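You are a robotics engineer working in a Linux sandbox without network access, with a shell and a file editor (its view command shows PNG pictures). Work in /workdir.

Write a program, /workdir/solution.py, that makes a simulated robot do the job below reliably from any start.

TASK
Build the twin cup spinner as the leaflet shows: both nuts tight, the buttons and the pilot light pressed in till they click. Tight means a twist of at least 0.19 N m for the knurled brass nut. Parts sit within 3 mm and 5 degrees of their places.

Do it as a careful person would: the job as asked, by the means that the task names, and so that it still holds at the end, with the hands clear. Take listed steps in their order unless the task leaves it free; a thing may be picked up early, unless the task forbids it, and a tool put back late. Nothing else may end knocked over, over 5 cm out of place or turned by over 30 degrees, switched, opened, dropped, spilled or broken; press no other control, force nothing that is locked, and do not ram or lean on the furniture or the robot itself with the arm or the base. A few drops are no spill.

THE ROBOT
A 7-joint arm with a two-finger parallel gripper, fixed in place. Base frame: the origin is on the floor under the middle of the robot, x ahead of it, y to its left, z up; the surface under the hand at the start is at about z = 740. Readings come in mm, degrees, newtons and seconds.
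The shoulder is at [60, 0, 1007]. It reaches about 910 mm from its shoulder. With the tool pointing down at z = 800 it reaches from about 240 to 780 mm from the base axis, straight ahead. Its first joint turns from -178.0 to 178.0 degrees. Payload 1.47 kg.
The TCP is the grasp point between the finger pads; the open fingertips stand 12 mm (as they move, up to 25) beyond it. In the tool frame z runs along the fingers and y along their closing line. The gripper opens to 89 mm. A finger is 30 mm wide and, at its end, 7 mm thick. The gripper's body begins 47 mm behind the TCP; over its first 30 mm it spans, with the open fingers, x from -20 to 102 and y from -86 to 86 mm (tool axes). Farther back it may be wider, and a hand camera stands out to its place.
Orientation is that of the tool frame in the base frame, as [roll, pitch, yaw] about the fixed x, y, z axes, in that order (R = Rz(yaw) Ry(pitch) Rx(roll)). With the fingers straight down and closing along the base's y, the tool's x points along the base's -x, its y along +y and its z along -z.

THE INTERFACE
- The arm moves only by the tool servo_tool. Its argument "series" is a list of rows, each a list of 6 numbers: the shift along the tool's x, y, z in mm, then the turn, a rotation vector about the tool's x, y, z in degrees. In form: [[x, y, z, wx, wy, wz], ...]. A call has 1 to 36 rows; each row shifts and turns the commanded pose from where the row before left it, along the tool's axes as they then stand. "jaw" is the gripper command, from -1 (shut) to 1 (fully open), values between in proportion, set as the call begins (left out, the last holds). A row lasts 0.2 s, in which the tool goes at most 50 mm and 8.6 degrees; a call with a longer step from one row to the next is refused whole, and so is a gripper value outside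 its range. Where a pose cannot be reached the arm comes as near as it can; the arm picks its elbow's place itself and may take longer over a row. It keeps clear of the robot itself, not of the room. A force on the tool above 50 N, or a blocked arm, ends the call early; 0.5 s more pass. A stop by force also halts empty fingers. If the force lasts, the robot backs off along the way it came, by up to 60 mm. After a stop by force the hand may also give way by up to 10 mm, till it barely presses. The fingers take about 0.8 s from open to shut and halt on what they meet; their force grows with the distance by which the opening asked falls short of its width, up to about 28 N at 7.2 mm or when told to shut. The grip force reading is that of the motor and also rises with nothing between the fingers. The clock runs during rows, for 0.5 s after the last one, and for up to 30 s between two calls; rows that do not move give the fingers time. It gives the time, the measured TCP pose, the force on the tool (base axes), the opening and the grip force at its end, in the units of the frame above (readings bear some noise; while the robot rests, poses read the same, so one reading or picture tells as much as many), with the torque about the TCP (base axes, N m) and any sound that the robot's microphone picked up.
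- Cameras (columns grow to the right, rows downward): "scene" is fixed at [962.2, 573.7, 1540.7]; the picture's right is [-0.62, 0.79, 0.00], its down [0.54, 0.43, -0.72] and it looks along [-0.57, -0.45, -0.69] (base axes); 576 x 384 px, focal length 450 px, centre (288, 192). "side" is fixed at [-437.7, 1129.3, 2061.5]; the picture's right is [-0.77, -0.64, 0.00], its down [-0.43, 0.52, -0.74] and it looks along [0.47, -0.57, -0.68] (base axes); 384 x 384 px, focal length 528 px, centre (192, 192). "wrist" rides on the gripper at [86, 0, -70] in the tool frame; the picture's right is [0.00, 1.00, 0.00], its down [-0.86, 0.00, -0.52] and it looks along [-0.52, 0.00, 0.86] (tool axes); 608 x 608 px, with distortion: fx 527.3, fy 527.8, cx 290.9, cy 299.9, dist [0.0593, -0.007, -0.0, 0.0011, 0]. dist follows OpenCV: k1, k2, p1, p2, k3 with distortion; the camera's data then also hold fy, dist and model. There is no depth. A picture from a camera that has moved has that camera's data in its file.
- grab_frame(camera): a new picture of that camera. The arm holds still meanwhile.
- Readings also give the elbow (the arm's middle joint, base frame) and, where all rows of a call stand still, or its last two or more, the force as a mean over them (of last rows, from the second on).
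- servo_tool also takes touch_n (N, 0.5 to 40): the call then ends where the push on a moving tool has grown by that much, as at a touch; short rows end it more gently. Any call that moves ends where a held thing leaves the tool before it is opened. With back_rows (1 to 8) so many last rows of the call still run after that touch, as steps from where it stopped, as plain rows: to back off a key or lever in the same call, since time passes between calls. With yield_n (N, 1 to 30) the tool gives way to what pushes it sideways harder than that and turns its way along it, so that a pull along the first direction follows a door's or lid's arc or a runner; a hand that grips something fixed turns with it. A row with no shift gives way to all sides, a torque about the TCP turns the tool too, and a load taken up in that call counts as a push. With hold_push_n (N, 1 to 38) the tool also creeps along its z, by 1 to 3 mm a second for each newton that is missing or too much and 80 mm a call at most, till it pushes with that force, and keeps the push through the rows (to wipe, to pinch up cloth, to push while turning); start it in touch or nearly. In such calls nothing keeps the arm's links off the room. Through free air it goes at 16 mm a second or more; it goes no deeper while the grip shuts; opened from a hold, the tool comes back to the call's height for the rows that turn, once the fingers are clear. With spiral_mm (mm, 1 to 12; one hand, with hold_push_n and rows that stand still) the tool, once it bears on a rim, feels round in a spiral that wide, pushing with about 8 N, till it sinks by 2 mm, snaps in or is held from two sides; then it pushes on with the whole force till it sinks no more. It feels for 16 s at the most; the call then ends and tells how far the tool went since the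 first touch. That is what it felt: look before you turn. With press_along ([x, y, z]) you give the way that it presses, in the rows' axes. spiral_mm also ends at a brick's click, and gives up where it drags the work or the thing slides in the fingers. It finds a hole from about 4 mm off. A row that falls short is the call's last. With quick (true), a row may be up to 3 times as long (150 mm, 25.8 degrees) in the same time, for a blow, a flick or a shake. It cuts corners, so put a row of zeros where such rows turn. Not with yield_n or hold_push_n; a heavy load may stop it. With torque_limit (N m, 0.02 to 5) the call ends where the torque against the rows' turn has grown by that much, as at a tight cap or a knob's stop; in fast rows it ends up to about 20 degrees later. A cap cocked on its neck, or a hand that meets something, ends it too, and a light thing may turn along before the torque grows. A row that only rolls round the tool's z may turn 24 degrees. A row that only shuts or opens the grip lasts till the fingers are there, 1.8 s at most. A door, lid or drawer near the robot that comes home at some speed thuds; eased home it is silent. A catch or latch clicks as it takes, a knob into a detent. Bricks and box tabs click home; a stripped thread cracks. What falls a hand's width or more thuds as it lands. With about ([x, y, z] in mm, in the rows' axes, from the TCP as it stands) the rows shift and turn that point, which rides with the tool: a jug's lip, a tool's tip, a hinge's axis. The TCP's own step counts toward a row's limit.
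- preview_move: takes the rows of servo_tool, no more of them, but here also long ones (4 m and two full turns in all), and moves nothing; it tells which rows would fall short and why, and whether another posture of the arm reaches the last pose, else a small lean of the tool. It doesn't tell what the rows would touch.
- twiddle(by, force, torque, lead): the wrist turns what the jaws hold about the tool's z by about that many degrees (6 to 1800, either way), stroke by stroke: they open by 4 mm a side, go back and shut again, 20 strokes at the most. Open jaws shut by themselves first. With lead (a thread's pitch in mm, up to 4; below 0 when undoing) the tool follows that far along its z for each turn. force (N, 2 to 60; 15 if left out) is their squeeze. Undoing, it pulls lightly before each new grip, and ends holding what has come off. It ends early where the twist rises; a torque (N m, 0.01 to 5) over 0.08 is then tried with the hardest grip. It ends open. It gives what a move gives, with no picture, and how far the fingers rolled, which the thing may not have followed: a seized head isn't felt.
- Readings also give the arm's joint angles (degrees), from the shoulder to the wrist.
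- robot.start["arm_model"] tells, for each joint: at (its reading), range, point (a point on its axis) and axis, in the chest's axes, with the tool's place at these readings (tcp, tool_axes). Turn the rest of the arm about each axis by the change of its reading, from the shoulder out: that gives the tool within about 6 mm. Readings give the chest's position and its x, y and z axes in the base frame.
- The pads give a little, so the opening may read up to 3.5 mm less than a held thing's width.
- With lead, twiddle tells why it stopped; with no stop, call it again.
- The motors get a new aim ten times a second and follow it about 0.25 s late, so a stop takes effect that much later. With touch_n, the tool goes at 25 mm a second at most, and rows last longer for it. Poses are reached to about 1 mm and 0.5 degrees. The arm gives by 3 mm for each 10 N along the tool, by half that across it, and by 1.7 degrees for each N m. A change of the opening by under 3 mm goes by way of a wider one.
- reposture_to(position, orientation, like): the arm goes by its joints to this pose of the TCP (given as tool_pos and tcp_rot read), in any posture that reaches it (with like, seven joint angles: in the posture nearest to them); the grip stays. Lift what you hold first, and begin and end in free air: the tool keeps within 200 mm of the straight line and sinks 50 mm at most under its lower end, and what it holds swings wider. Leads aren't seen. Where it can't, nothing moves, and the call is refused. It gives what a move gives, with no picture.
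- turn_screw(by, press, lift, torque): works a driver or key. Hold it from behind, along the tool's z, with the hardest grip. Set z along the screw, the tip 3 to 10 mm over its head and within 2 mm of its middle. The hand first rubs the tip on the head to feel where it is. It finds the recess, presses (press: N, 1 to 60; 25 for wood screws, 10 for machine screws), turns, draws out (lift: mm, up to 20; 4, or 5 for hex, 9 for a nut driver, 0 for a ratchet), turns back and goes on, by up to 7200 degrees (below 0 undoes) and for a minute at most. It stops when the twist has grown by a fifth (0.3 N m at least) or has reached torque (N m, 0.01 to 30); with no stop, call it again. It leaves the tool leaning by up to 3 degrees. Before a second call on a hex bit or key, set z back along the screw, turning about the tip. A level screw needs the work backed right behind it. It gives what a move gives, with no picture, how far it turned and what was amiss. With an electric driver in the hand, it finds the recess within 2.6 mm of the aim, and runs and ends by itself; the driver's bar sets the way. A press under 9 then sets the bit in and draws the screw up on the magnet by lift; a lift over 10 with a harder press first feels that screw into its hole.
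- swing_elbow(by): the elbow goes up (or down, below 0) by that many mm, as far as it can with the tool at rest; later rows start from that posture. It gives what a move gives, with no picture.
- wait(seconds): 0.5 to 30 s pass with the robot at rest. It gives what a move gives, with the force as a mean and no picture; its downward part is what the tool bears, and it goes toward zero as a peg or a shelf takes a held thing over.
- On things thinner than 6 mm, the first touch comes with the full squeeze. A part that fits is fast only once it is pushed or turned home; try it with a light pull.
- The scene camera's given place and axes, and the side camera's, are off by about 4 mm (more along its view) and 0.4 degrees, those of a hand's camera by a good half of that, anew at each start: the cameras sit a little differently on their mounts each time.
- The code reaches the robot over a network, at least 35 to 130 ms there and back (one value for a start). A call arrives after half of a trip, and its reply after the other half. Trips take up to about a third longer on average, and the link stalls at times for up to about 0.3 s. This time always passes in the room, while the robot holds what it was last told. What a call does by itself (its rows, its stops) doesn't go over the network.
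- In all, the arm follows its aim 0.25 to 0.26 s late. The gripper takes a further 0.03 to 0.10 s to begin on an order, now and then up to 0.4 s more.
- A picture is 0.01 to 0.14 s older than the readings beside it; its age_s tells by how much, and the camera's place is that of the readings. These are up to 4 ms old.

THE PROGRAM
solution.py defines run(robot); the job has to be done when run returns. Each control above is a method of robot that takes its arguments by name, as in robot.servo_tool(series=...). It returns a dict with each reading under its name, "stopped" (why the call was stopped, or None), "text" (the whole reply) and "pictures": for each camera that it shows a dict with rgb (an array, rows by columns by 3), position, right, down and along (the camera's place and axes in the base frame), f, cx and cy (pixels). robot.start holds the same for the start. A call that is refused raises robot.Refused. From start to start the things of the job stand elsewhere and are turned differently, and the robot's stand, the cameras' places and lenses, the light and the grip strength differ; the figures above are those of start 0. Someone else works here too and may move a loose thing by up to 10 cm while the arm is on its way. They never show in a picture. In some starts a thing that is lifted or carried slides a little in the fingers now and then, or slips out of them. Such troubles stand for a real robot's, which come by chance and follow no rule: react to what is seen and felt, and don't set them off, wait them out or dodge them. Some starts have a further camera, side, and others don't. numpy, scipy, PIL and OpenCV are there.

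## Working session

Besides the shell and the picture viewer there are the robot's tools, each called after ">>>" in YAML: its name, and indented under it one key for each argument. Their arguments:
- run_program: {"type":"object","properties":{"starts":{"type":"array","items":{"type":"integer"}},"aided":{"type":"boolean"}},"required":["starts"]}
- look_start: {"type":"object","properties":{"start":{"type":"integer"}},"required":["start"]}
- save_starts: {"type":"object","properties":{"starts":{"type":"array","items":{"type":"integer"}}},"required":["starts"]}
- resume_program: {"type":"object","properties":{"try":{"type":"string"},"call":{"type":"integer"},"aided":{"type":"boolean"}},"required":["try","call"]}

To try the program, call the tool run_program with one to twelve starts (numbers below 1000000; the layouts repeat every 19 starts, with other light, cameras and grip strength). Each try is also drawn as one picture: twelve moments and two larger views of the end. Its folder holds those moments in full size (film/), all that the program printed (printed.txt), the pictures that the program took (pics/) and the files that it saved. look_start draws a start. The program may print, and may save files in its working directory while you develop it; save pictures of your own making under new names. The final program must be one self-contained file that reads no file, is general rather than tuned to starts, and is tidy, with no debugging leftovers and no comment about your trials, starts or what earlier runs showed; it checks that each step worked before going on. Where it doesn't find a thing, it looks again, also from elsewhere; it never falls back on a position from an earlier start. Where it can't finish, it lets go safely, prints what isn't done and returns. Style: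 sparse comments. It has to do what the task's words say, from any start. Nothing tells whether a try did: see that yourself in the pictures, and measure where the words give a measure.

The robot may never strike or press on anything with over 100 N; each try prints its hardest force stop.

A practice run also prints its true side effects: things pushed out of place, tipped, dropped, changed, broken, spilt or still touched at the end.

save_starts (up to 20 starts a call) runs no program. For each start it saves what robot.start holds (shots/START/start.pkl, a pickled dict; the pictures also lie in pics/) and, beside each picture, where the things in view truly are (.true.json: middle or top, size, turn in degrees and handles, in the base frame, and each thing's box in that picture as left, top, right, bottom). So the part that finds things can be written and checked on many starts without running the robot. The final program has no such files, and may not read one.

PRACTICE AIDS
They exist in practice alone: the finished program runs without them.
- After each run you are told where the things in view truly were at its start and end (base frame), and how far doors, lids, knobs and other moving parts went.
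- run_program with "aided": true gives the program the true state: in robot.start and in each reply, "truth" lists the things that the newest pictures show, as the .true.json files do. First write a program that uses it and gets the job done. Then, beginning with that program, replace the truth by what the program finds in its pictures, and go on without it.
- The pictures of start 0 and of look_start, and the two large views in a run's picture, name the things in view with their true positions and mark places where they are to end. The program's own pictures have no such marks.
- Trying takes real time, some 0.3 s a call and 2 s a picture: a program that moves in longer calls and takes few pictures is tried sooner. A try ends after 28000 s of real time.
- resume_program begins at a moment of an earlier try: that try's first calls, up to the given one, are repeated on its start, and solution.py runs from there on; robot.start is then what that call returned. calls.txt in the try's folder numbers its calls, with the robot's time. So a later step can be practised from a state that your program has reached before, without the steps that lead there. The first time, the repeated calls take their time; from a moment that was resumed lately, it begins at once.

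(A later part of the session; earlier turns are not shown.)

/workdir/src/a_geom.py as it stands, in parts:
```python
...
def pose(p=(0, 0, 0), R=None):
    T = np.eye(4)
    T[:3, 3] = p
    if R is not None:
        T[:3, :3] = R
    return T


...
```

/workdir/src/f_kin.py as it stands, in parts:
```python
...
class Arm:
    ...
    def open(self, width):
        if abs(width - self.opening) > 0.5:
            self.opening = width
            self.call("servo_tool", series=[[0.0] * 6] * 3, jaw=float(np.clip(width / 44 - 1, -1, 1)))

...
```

```bash
cd /workdir; cat > dev/lg.py <<'E'
import sys,re
pat=sys.argv[2] if len(sys.argv)>2 else '.'
n=int(sys.argv[3]) if len(sys.argv)>3 else 170
for l in open(f'/workdir/runs/{sys.argv[1]}/log.txt'):
    if re.search(pat,l):
        l=re.sub(r'joints allow[^|]*\|?|; the commanded pose.*one|ft_force: [^|]*\||ft_torque: [^|]*\|','',l); l=re.sub(r'\s+',' ',l).replace('[ ','[').replace('. ',' ').replace('the tool went since the first touch','went')
        print(l[:n])
E
python3 dev/lg.py 010_start9 '^\[(?!.*(spot|pregrasp|inhand|closed|!! servo.*first touch))' 230
```

```text
[4|7s] plate 0 0.87 1.00 
[64|116s] ==== place 0 motor robot time 74.20 [104.6, 18.7, -2.4, 82.7, -26.6, 93.6, 119.3] 
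[71|139s] inspect motor 2 [117.4 302.1 24.3 0 0 -63.6] 0.48 0.41 [21, 22] 
[71|139s] plan True [90.6 304.4 63.8 -180 -15 26.4] [19.1 118 101.4 180 -15 0 ] 20 26.00 
[90|171s] lower [-0.07 0.49 9.08] [-0.8, -0.1, -0.1] True 
[91|177s] spiral [-0.56 -0.01 -1.52] mean force: [-1.28, -1.39, 2.71] | width: 20.1 | went: [0.1, -0.5, -10.8] | stopped in row 10: it sank and bears again, or is held from two sides 
[95|182s] placed motor [-0.48 0.45 -0.78] [1.02 2.01] 0.64 [26] 
[95|182s] ==== place 1 motor robot time 149.70 [67.2, 18.0, -0.3, 110.0, -7.9, 37.9, 27.4] 
[103|194s] inspect motor 2 [-139.7 478.2 13.8 -0 -0 127.1] 0.45 0.36 [27, 28] 
[103|194s] plan True [-145.6 456.1 56.9 -180 -0 37.1] [-24 118 105.1 -180 0 -180 ] 20 38.00 
[110|207s] TROUBLE the fingers missed the motor 
[111|208s] ==== place 2 spacer tube robot time 178.30 [97.7, 50.3, 2.0, 61.9, -1.7, 67.8, 17.4] 
[118|216s] inspect spacer tube 2 [-80 319.9 46.8 -0 -0 8.1] 0.83 1.00 [30, 31] 
[118|218s] plan True [-80 319.9 95.9 180 0 38.1] [84 124 102.1 180 0 15 ] 14 32.00 
[137|266s] lower [0.38 -0.52 -0.03] [-1.2, -0.4, 1.2] True 
[141|271s] placed spacer tube [0.58 -0.67 0.13] [0.9 0.05] 0.82 [35] 
[141|271s] ==== place 3 spacer tube robot time 233.90 [63.3, 44.2, 1.0, 63.6, -1.0, 72.1, 4.3] 
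[149|280s] inspect spacer tube 2 [-80 379.9 47.1 0 -0 6.7] 0.66 1.00 [36, 37] 
[149|282s] plan True [-80 379.9 96.2 -180 -0 51.7] [-84 124 102.1 180 0 30 ] 14 32.00 
[167|328s] lower [0.44 -0.08 0.37] [-0.7, 0.1, 1.0] True 
[171|332s] placed spacer tube [0 -0.08 -0.07] [0.11 0.21] 0.74 [41] 
[171|332s] ==== place 4 hood robot time 290.50 [70.4, 11.8, -0.4, 113.2, 0.1, 54.8, -5.3] 
[179|340s] inspect hood 2 [10.1 218 48.2 0 -0 90.1] 0.75 0.04 [42, 43] 
[182|345s] inspect hood 3 [10.2 218 48.2 -0 -0 -89.9] 0.64 0.01 [42, 43, 44] 
[185|351s] inspect hood 4 [10.2 218.1 48.3 -0 -0 -89.9] 0.64 0.03 [42, 43, 44, 45] 
[188|356s] inspect hood 5 [10.1 218.1 48.4 -0 -0 -89.9] 0.65 0.05 [42, 43, 44, 45, 46] 
[188|358s] plan True [10.1 218.1 92.6 180 0 0.1] [0 124 99.2 180 0 0 ] 53 71.00 
[206|394s] lower [0.4 0.12 -0.06] [-0.3, 0.2, -0.3] True 
[210|398s] placed hood [0.75 0.09 -0.18] [0.77 0.09] 0.80 [50] 
[210|398s] ==== place 5 nut robot time 361.40 [64.4, 26.2, 2.5, 93.2, -1.1, 60.6, 22.3] 
[219|409s] inspect nut 2 [-132.1 270.9 6.7 -0 0 6.9] 0.72 0.22 [51, 52] 
[219|410s] plan True [-132.1 270.9 28.2 180 0 36.9] [84 124 132.5 180 0 15 ] 25.20 43.20 
[234|431s] lower [-0.18 -0.24 12.53] [-0.1, 0.3, -0.6] True 
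[235|435s] nut [-0.32 -0.38 5.03] 
[236|520s] twiddle [-0.25 0.11 1.63] mean force: [-0.23, -0.16, -0.08] | width: 37.5 | fingers rolled: 1070.0 | strokes: 7 
[237|599s] twiddle [-0.18 -0.24 0.03] mean force: [-0.08, -0.23, -0.03] | width: 37.5 | fingers rolled: 890.0 | strokes: 6 
[241|603s] placed nut [0.27 -0.09 0.05] [0.29 0.35] 0.48 [56] 
[241|603s] ==== place 6 nut robot time 527.40 [70.0, 45.9, -11.7, 56.4, 8.7, 79.5, 161.4] 
[249|611s] inspect nut 2 [-196 348 7.1 0 -0 -6.1] 0.68 0.24 [57, 58] 
[249|612s] plan True [-196 348 28.6 -180 -0 53.9] [-84 124 132.5 180 0 30 ] 25.20 43.20 
[272|651s] lower [-0.37 -0.15 5.4 ] [-0.2, -0.7, -0.4] True 
[273|656s] nut [-0.3 -0.08 5.4 ] 
[274|777s] twiddle [0.34 0.13 3 ] mean force: [0.02, 0.22, -0.65] | width: 38.2 | fingers rolled: 1060.0 | strokes: 7 
[275|900s] twiddle [0.27 0.48 0.6 ] mean force: [0.05, -0.03, -0.23] | width: 38.2 | fingers rolled: 900.0 | strokes: 6 
[279|904s] placed nut [0.32 0.63 0.15] [0.72 0.36] 0.47 [62] 
[279|904s] ==== place 7 pilot light robot time 697.60 [57.2, 10.2, 13.2, 110.0, -1.7, 60.4, 156.6] 
[289|913s] inspect pilot light 2 [-130.9 129.2 10.8 0 0 -6.8] 0.78 1.00 [63, 64] 
[289|915s] plan False [-131.6 129.1 33.9 180 15 -171.8] [-144.5 300.5 34.1 180 15 45 ] 17 35.00 
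[315|959s] lower [-0.04 0.76 -0.24] [0.0, 0.0, 0.5] True 
[324|971s] inspect pilot light 2 [-144.8 301.3 10.8 0 0 -140.1] 0.69 1.00 [68, 69] 
[324|973s] plan True [-144.8 301.3 33.3 180 -0 39.9] [0.8 124.2 129.6 180 0 15 ] 17 35.00 
[339|1004s] lower [0.05 0.26 0.73] [-0.5, -0.7, 0.8] True 
[340|1094s] press [-0.16 -1.23 0.33] mean force: [-1.32, -2.52, 7.74] | width: 17.0 | went: [0.9, -1.3, 0.0] 
[344|1103s] placed pilot light [0.87 -0.13 -0.11] [0.89 0.24] 0.72 [73] 
[344|1103s] ==== place 8 button robot time 816.00 [63.5, 22.8, 3.5, 94.1, -1.9, 61.3, 7.5] 
[352|1112s] inspect button 2 [-212.9 163 -1.2 0 -0 -9.6] 0.79 1.00 [74, 75] 
[352|1114s] plan True [-221.9 162.2 20.9 -180 0 -174.6] [47.5 126.5 129.7 180 0 15 ] 21 31.00 
[376|1156s] lower [0.51 1.02 1.02] [-0.1, -0.8, 2.2] True 
[377|1176s] press [0.8 0.18 -0.68] mean force: [-0.62, -1.35, 9.55] | width: 21.6 | went: [0.7, -0.2, -1.4] | heard: snap | stopped in row 10: it sank and bears again, or is held from two sides 
[381|1183s] placed button [1.7 0.4 0.09] [1.75 0.63] 0.79 [79] 
[381|1183s] ==== place 9 button robot time 871.40 [64.1, 34.1, 1.6, 75.7, -1.0, 70.1, 6.0] 
[389|1192s] inspect button 2 [95 407 11.4 -0 -0 -3.5] 0.70 1.00 [80, 81] 
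[389|1194s] plan False [87 399.9 30.7 180 -30 41.5] [-152.5 292.5 30.2 180 -30 45 ] 21 39.00 
[411|1235s] lower [0.13 -0.39 0.68] [-0.3, 0.7, 1.3] True 
[420|1247s] inspect button 2 [-144.4 300.1 11.2 -0 -0 -136.2] 0.78 1.00 [85, 86] 
[420|1249s] plan True [-144.4 300.1 33.2 -180 0 43.8] [-37.2 124.1 129.7 180 0 30 ] 21 39.00 
[444|1291s] lower [0.83 0.92 1.42] [-0.5, -0.1, 1.9] True 
[445|1376s] press [1.46 0.71 0.12] mean force: [-0.24, -1.05, 7.84] | width: 21.6 | went: [0.3, 0.5, -0.9] 
[449|1387s] placed button [1.59 0.8 0.16] [1.79 0.82] 0.76 [90] 
[449|1387s] ==== place 10 roller post robot time 982.50 [67.0, 16.5, 0.7, 103.2, 0.1, 58.8, -7.1] 
[456|1396s] inspect roller post 2 [-160 20 22.6 -0 0 89.8] 0.63 0.01 [91, 92] 
[461|1401s] inspect roller post 3 [-159.8 20 22.5 -0 -0 90 ] 0.66 0.07 [91, 92, 93] 
[461|1401s] plan True [-159.8 20 44.3 -180 0 -90 ] [42 -12 50.8 180 0 -90 ] 42 60.00 
[480|1450s] lower [0.81 0.47 -0.52] [-0.6, 0.2, 0.5] True 
[484|1457s] placed roller post [0.7 -0.27 -0.33] [0.82 0.27] 0.84 [97] 
[484|1457s] ==== place 11 roller post robot time 1037.00 [53.4, 30.4, -0.7, 94.7, -0.2, 54.9, 97.8] 
[492|1466s] inspect roller post 2 [-159.9 -50 22.5 -0 0 89.8] 0.65 0.00 [98, 99] 
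[495|1470s] inspect roller post 3 [-159.9 -49.9 22.5 180 0 89.8] 0.71 0.05 [98, 99, 100] 
[498|1474s] inspect roller post 4 [-159.9 -49.9 22.6 0 -0 89.7] 0.70 0.02 [98, 99, 100, 101] 
[503|1480s] inspect roller post 5 [-159.9 -49.9 22.6 -0 0 89.7] 0.70 0.05 [98, 99, 100, 101, 102] 
[503|1480s] plan True [-159.9 -49.9 44.6 180 -0 -0.3] [-42 -12 51 180 0 0.] 10 28.00 
[522|1524s] lower [0 0.32 -0.09] [-0.3, 0.3, 1.0] True 
[526|1530s] placed roller post [1.39 0.43 0.09] [1.46 0.15] 0.89 [106] 
[526|1530s] ==== place 12 roller robot time 1098.60 [54.7, 15.5, -0.6, 117.6, -0.1, 46.1, 9.3] 
[533|1538s] inspect roller 2 [-54.8 -195 14 84.6 -82.3 5.3] 0.53 1.00 [107, 108] 
[533|1540s] plan True [-52.4 -194.7 31.8 179.3 7.7 -0.2] [53.7 -12.2 65.9 180 -0 -0 ] 26.80 44.80 
[551|1578s] lower [0.79 -0.62 -0.75] [-0.6, -1.3, 2.3] True 
[555|1585s] placed roller [0.86 -0.8 -0.23] [1.2 1.2] 0.76 [112] 
[555|1585s] ==== place 13 roller robot time 1142.70 [51.2, 31.9, 1.8, 89.8, -1.2, 58.3, 8.5] 
[564|1596s] inspect roller 2 [-55 -254.8 13.8 -93.8 -81.9 -176.4] 0.51 1.00 [113, 114] 
[564|1598s] plan True [-59.8 -255 32.4 -179.5 7 -0.2] [24.7 -12.2 65.9 180 0 -0 ] 26.80 44.80 
[588|1642s] lower [-0.24 0.87 -0.55] [-0.3, -0.5, 0.8] True 
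[592|1649s] placed roller [0.76 0.22 -0.27] [0.83 0.4 ] 0.67 [118] 
[592|1649s] ==== place 14 roller robot time 1197.40 [51.3, 26.7, 2.1, 98.1, -1.2, 55.4, 9.0] 
[601|1659s] inspect roller 2 [-55.1 -315 14.4 88.5 -82.9 1.3] 0.54 1.00 [119, 120] 
[601|1660s] plan True [-52.8 -315 32.2 179.8 7.1 -0.3] [-29.6 -11.6 65.9 180 0 -0.1] 26.80 44.80 
[618|1696s] lower [0.26 -0.26 -0.81] [-0.5, -0.2, 0.1] True 
[622|1701s] placed roller [0.63 0.1 -0.26] [0.69 1.19] 0.72 [124] 
[622|1701s] ==== place 15 roller robot time 1243.10 [52.1, 16.7, 1.9, 113.1, -1.1, 50.1, 9.9] 
[631|1711s] inspect roller 2 [-54.9 -374.9 14.4 90 -75 -0.3] 0.48 1.00 [125, 126] 
[631|1713s] plan True [-61.9 -374.9 32.3 180 0 -0.3] [-58.6 -11.6 65.9 180 0 -0.1] 26.80 44.80 
[651|1752s] lower [0.63 0.38 5.05] [-0.5, -0.4, 0.5] True 
[652|1764s] spiral [-0.57 0.45 -0.65] mean force: [-1.02, -1.74, 4.02] | width: 27.1 | went: [-0.9, -1.1, -5.3] | stopped in row 10: it sank and bears again, or is held from two sides 
[656|1770s] placed roller [1.07 0.57 -0.24] [1.24 0.25] 0.58 [130] 
[656|1770s] ==== place 16 drip pan robot time 1295.50 [52.3, 11.3, 2.3, 120.4, -0.7, 48.0, 10.2] 
[664|1781s] inspect drip pan 2 [-175.5 -216.1 7.7 180 0 -170.5] 0.62 0.16 [131, 132] 
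[664|1781s] plan False [-213.5 -222.5 25.9 180 30 -170.5] [-114.2 -215.9 78.5 180 -60 -150 ] 54 72.00 
[687|1829s] lower [0.13 0.48 -1.73] [-0.3, -0.2, 1.5] True 
[696|1842s] inspect drip pan 2 [-128.6 -224.2 38.7 38.9 -90 170 ] 0.28 0.03 [136, 137] 
[699|1849s] inspect drip pan 3 [-128.3 -224.8 38.7 -24.9 -90 -125 ] 0.30 0.16 [136, 137, 138] 
[699|1850s] plan False [-110.9 -214.6 49.2 180 -60 -149.9] [-85.5 310 28.2 180 30 180 ] 54 72.00 
[716|1897s] TROUBLE the arm fell short 
[716|1897s] Traceback (most recent call last): 
```

```bash
cd /workdir && ls && wc -l src/*.py && git log --oneline | head
```

```text
build.py
dev
layout.py
pics
runs
shots
solution.py
src
start0
   87 src/a_geom.py
  144 src/b_shape.py
   76 src/c_parts.py
  228 src/d_see.py
  140 src/e_kinds.py
  191 src/f_kin.py
  184 src/g_bench.py
  167 src/h_plan.py
  256 src/i_job.py
 1473 total
```

```bash
cd /workdir && cat src/a_geom.py src/b_shape.py src/c_parts.py
```

```text
"""Builds the twin cup spinner. Lengths are in mm, poses are 4 x 4 matrices."""
import collections
import functools
import itertools

import cv2
import numpy as np
from scipy.fft import fft2, fftfreq, ifft2
from scipy.spatial.transform import Rotation

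X, Y, Z = np.eye(3)
norm = np.linalg.norm


# ---------------------------------------------------------------- geometry

def unit(v):
    v = np.asarray(v, float)
    return v / np.maximum(norm(v, axis=-1, keepdims=True), 1e-9)


def turn(axis, degrees):
    return Rotation.from_rotvec(unit(axis) * np.radians(degrees)).as_matrix()


def pose(p=(0, 0, 0), R=None):
    T = np.eye(4)
    T[:3, 3] = p
    if R is not None:
        T[:3, :3] = R
    return T


def inv(T):
    return pose(-T[:3, :3].T @ T[:3, 3], T[:3, :3].T)


def apply(T, points):
    return np.asarray(points, float) @ T[:3, :3].T + T[:3, 3]


def shifted(T, d):
    return pose(T[:3, 3] + d, T[:3, :3])


def rotvec(R):
    return Rotation.from_matrix(R).as_rotvec()


def small_pose(d):
    return pose(d[:3], Rotation.from_rotvec(d[3:6]).as_matrix())


def angle(a, b):
    return float(np.degrees(np.arccos(np.clip(unit(a) @ unit(b), -1, 1))))


def swing(a, b):
    """The shortest turn that takes direction a to b."""
    axis = np.cross(a, b)
    if norm(axis) < 1e-6:
        axis = np.cross(a, X if abs(unit(a)[0]) < 0.9 else Y)
    return turn(axis, angle(a, b))


def frame_yz(y, z):
    z = unit(z)
    y = unit(y - (y @ z) * z)
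    return np.column_stack([np.cross(y, z), y, z])


def heading(v):
    return float(np.degrees(np.arctan2(v[1], v[0])))


def wrap(degrees):
    return (degrees + 180) % 360 - 180


def ramp(x, zero, one):
    return np.clip((x - zero) / (one - zero), 0, 1)


def best(scored, count):
    return [item for _, item in sorted(scored, key=lambda row: -row[0])[:count]]


# ---------------------------------------------------------------- shapes

SHADED = ["steel", "purple", "grey", "pink"]


def box(xs, ys, zs, stuff):
    low, high = np.sort([xs, ys, zs], 1).T.astype(float)
    return dict(T=pose((low + high) / 2), half=(high - low) / 2, slope=None, stuff=stuff)


def rod(radius, span, stuff, at=(0, 0, 0), axis=Z):
    """A cylinder, or a cone for a pair of radii, over a span of its axis."""
    r0, r1 = np.broadcast_to(radius, 2)
    half = np.array([r0 + r1, r0 + r1, span[1] - span[0]]) / 2
    T = pose(np.array(at) + axis * np.mean(span), swing(Z, axis))
    return dict(T=T, half=half, slope=(r1 - r0) / (2 * half[2]), stuff=stuff)


def walls(at, half, thick, zs, stuff):
    (x, y), (a, b) = at, half
    return [side for s in (-1, 1) for side in (
        box((x + s * a, x + s * (a - thick)), (y - b, y + b), zs, stuff),
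        box((x - a + thick / 2, x + a - thick / 2), (y + s * b, y + s * (b - thick)), zs, stuff))]


class Shape:
    """A union of boxes and rods, with points along its edges and over its skin."""

    def __init__(self, solids, pitch):
        self.solids, self.pitch = solids, pitch
        self.R = np.array([s["T"][:3, :3] for s in solids])
        self.p = np.array([s["T"][:3, 3] for s in solids])
        self.half = np.array([s["half"] for s in solids])
        self.round = np.array([s["slope"] is not None for s in solids])
        self.slope = np.array([s["slope"] or 0.0 for s in solids])
        self.stuff = np.array([s["stuff"] for s in solids] + ["air"])
        self.edge, self.tangent, self.edge_of = self.gather(self.rims)
        self.skin, self.normal, self.skin_of = self.gather(self.faces, lift=0.1)
        self.cloud = np.vstack([self.edge, self.skin])
        self.radius = norm(self.cloud, axis=1).max()

    def steps(self, half, pitch=None):
        n = max(1, int(round(2 * half / (pitch or self.pitch))))
        return ((np.arange(n) + 0.5) / n * 2 - 1) * half

    def ring(self, radius, pitch=None):
        a = self.steps(np.pi * max(radius, 2), pitch) / max(radius, 2)
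        return np.column_stack([np.cos(a), np.sin(a), 0 * a])

    def rims(self, half, slope):
        if slope is not None:
            for z in (-half[2], half[2]):
                out = self.ring(half[0], min(self.pitch, half[0] / 2))
                yield out * (half[0] + slope * z) + z * Z, np.cross(Z, out)
            return
        for k, a, b in itertools.product(range(3), (-1, 1), (-1, 1)):
            along = np.eye(3)[k]
            yield np.outer(self.steps(half[k]), along) + np.roll([0, a, b], k) * half, along

    def faces(self, half, slope):
        pitch = 1.6 * self.pitch
        if slope is not None:
            out = self.ring(half[0], pitch)
            for z in self.steps(half[2], pitch):
                yield out * (half[0] + slope * z) + z * Z, unit(out - slope * Z)
            for s in (-1, 1):
                middle = (half[0] + slope * s * half[2]) / 2
                for r in middle + self.steps(middle, pitch):
                    yield self.ring(r, pitch) * r + s * half[2] * Z, s * Z
            return
        for k, s in itertools.product(range(3), (-1, 1)):
            spans = [[s * half[j]] if j == k else self.steps(half[j], pitch) for j in range(3)]
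            yield np.array(list(itertools.product(*spans))), s * np.eye(3)[k]

    def gather(self, source, lift=0.0):
        rows = [(apply(s["T"], p), np.broadcast_to(d, p.shape) @ s["T"][:3, :3].T, np.full(len(p), i))
                for i, s in enumerate(self.solids) for p, d in source(s["half"], s["slope"])]
        points, directions, owner = (np.concatenate(column) for column in zip(*rows))
        outside = self.distance(points + lift * directions) > (0.01 if lift else -0.1)
        return points[outside], directions[outside], owner[outside]

    def distance(self, points):
        """Signed distance of points from the shape."""
        local = (points[None] - self.p[:, None]) @ self.R
        d = np.abs(local) - self.half[:, None]
        rods = local[self.round]
        d[self.round, :, 0] = (norm(rods[..., :2], axis=2) - self.half[self.round, :1]
                               - self.slope[self.round, None] * np.clip(rods[..., 2], -self.half[self.round, 2:],
                                                                        self.half[self.round, 2:]))
        d[self.round, :, 1] = -1e3
        return (norm(np.maximum(d, 0), axis=2) + np.minimum(d.max(2), 0)).min(0)

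    def cast(self, eye, rays, shrink=0.0):
        """For each ray the distance to the first solid it meets, that solid (-1: none) and the face's axis."""
        o = (eye - self.p)[:, None] @ self.R
        d = rays @ self.R
        d[np.abs(d) < 1e-9] = 1e-9
        half = np.maximum(self.half - shrink, 1e-3)[:, None]
        near, far = (-np.sign(d) * half - o) / d, (np.sign(d) * half - o) / d
        k = self.round
        if k.any():
            o, d, slope = o[k], d[k], self.slope[k, None]
            r, dr = half[k, :, 0] + slope * o[..., 2], slope * d[..., 2]
            a = (d[..., :2] ** 2).sum(2) - dr ** 2
            b = (o[..., :2] * d[..., :2]).sum(2) - r * dr
            square = b * b - a * ((o[..., :2] ** 2).sum(2) - r * r)
            root = np.sqrt(np.maximum(square, 0))
            enter = np.where((a < 0) & (dr < 0), -1e9, (-b - root) / a)
            near[k, :, 0] = near[k, :, 1] = np.where(square < 0, 1e9, enter)
            far[k, :, 0] = far[k, :, 1] = np.where((a < 0) & (dr > 0), 1e8, (-b + root) / a)
        first = near.max(2)
        first[(first > far.min(2)) | (first < 0)] = 1e9
        solid, ray = first.argmin(0), np.arange(len(rays))
        depth = first[solid, ray]
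        return depth, np.where(depth < 1e9, solid, -1), near[solid, ray].argmax(1)

    def hides(self, eye, points, shrink=0.08):
        return self.cast(eye, unit(points - eye), shrink)[0] < norm(points - eye, axis=1) - 0.3

    def outline(self, eye, pixel):
        """The edges that show from the eye: points, tangents, the stuff on both sides and their solids."""
        rows = [(self.edge, self.tangent, self.edge_of)]
        for i in np.flatnonzero(self.round & (self.half[:, 2] > 0.3)):
            o, (r, _, h), slope = (eye - self.p[i]) @ self.R[i], self.half[i], self.slope[i]
            cosine = (r + slope * o[2]) / max(norm(o[:2]), 1e-6)
            for s in (-1, 1) if abs(cosine) < 1 else ():
                a = np.arctan2(o[1], o[0]) + s * np.arccos(cosine)
                out = np.array([np.cos(a), np.sin(a), 0])
                p = (r * out + np.outer(self.steps(h), Z + slope * out)) @ self.R[i].T + self.p[i]
                rows.append((p, np.tile(self.R[i] @ unit(Z + slope * out), (len(p), 1)), np.full(len(p), i)))
        points, tangents, owner = (np.concatenate(column) for column in zip(*rows))
        seen = ~self.hides(eye, points)
        points, tangents, owner = points[seen], tangents[seen], owner[seen]
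        rays = unit(points - eye)
        across = 1.5 * pixel * unit(np.cross(rays, tangents))
        (d0, s0, f0), (d1, s1, f1) = (self.cast(eye, unit(rays + s * across)) for s in (-1, 1))
        sides = np.column_stack([self.stuff[s0], self.stuff[s1]])
        close = [self.stuff[self.cast(eye, unit(rays + s * across))[1]] for s in (-0.15, 0.15)]
        border = (sides[:, 0] != sides[:, 1]) & (close[0] != close[1])
        crease = (sides[:, 0] == sides[:, 1]) & np.isin(sides[:, 0], SHADED) & ((f0 != f1) | (np.abs(d0 - d1) > 6))
        real = border | crease
        return points[real], tangents[real], sides[real], owner[real]


# ---------------------------------------------------------------- models
# The work frame lies on the board under the plate, with x away from the robot and y toward the motors.

TABLE, PLATE_TOP, STUD_TOP = -12.0, 6.0, 118.0
SIDES = (-1, 1)

PLATE = Shape([box((-105, 105), (-137, 155), (0, PLATE_TOP), "plate")] + [solid for s in SIDES for solid in (
    *walls((42 * s, 118), (26.3, 13.3), 2.5, (PLATE_TOP, 49), "black"),
    *walls((42 * s, -12), (24.4, 8.3), 2.7, (PLATE_TOP, 20), "black"),
    *walls((42 * s, -86), (30.7, 43.8), 2.7, (PLATE_TOP, 11), "black"),
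    box((17 * s, 67 * s), (106, 130), (PLATE_TOP, 37), "black"),
    rod(3, (PLATE_TOP, STUD_TOP), "steel", at=(84 * s, 124, 0)))], 5)

RACKS = Shape([box((-3, 113), ys, (0, 33), "wood") for ys in ((-198, -184), (-312, -298))]
              + [box((-64, -46), (y - 5, y + 5), (0, 17), "wood") for y in (-195, -255, -315, -375)]
              + [rod(r, (0, 8), "wood", at=(-155, y, 0)) for r, y in ((11, 110), (13, 170), (13, 230))], 8)

FURNITURE = Shape([box((-200, 140), (-421, 421), (TABLE, 0), "wood")]
                  + [box((172 + 15 * k, 430), (-310, 190), (TABLE, 15 + 23 * k), "card") for k in range(13)], 60)

MOTOR = Shape([box((-24, -4), (-23, 23), (-26, 26), "steel"),
               rod(13.7, (-38, -24), "brass", at=(0, 0, 4), axis=X),
               rod(3.5, (-4, 11.4), "steel", at=(0, 0, 2), axis=X),
               box((11.4, 15.4), (-9.4, 9.4), (-7.2, 8), "black"),
               box((11.4, 37.5), (-9.4, 9.4), (-7.2, -4.5), "black")]
              + [box((11.4, 37.5), (6.7 * s, 9.4 * s), (-7.2, 8), "black") for s in SIDES], 3)

TUBE = Shape([rod(7, (-47, 47), "steel")] + [rod(4.3, (47 * s - 0.05, 47 * s + 0.05), "hole") for s in SIDES], 3.5)

HOOD = Shape([box((-26.5, 26.5), (-100, 100), (46, 49), "purple"),
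              box((-26.5, -23.5), (-100, 100), (-49, 49), "purple"),
              box((23.5, 26.5), (-100, 100), (18, 49), "purple"),
              box((-21, 21), (-100.05, -99.95), (5, 33), "label")]
             + [box((23.5, 26.5), ys, (-49, 49), "purple") for ys in ((-100, -49), (-35, 35), (49, 100))]
             + [box((-26.5, 26.5), (97 * s, 100 * s), (-49, 49), "purple") for s in SIDES]
             + [rod(r, (48.95, 49.05), "hole", at=(0, y, 0))
                for r, y in ((3.6, -84), (8.1, -38), (6.1, 0), (8.1, 38), (3.6, 84))], 6)

NUT = Shape([rod(12.6, (-3, 7), "brass"), rod(7, (-7, -3), "brass")]
            + [rod(3.5, (7 * s - 0.05, 7 * s + 0.05), "hole") for s in SIDES], 2)

BUTTON = Shape([rod(7.6, (-11, -3.6), "black"), rod(10.5, (-3.6, 5.3), "steel"),
                rod(8.8, (5.3, 8.7), "red"), rod((8.8, 7.4), (8.7, 10.5), "red")], 1.8)

PILOT = Shape([rod(5.5, (-11, -3.1), "black"), rod(8.5, (-3.1, 5.5), "steel"),
               rod(6.4, (5.5, 9.1), "green"), rod((6.4, 4.3), (9.1, 11.2), "green")], 1.5)

POST = Shape([box((-5, 5), (-21, 21), (-23, 16), "grey")]
             + [box((-5, 5), ys, (-23, 23), "grey") for ys in ((-21, -14.5), (-7.5, 7.5), (14.5, 21))], 2.3)

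ROLLER = Shape([rod(3, (-6, 6), "steel"), rod(9, (6, 13.4), "yellow"), rod(9, (-13.4, -6), "yellow")], 1.8)

PAN = Shape([box((-40, 40), (-27, 27), (-8, -5), "pink"), *walls((0, 0), (40, 27), 3, (-8, 8), "pink")], 4)

FOAM_ARM = Shape([box((-5.9, 5.9), (-5.9, 5.9), (-105, -80), "steel"), rod(10.9, (-80, 34.4), "white"),
                  rod(23.8, (34.4, 94.2), "orange"), rod((23.8, 18.7), (94.2, 105), "orange")], 3.5)


def fingertip(width):
    """How far the fingertips stand beyond the TCP."""
    return np.sqrt(55 ** 2 - (width / 2 - 8.9) ** 2) - 29.9


@functools.lru_cache(None)
def fingers(width):
    h, t = width / 2, fingertip(width)
    return Shape([solid for s in SIDES for solid in (
        box((-15, 15), (s * h, s * (h + 7)), (t - 39, t), "black"),
        box((-11, 11), (s * h, s * (h + 13)), (t - 39, t - 15), "black"),
        box((-17, 17), (s * (h + 2), s * (h + 19)), (t - 56, t - 38), "black"),
        box((-19, 19), (s * (h + 2), s * (h + 35)), (-48, t - 55), "black"))], 4)


PALM = Shape([box((-22, 104), (-86, 86), (-77, -47), "black"), box((-45, 125), (-86, 86), (-180, -77), "black")], 9)
```

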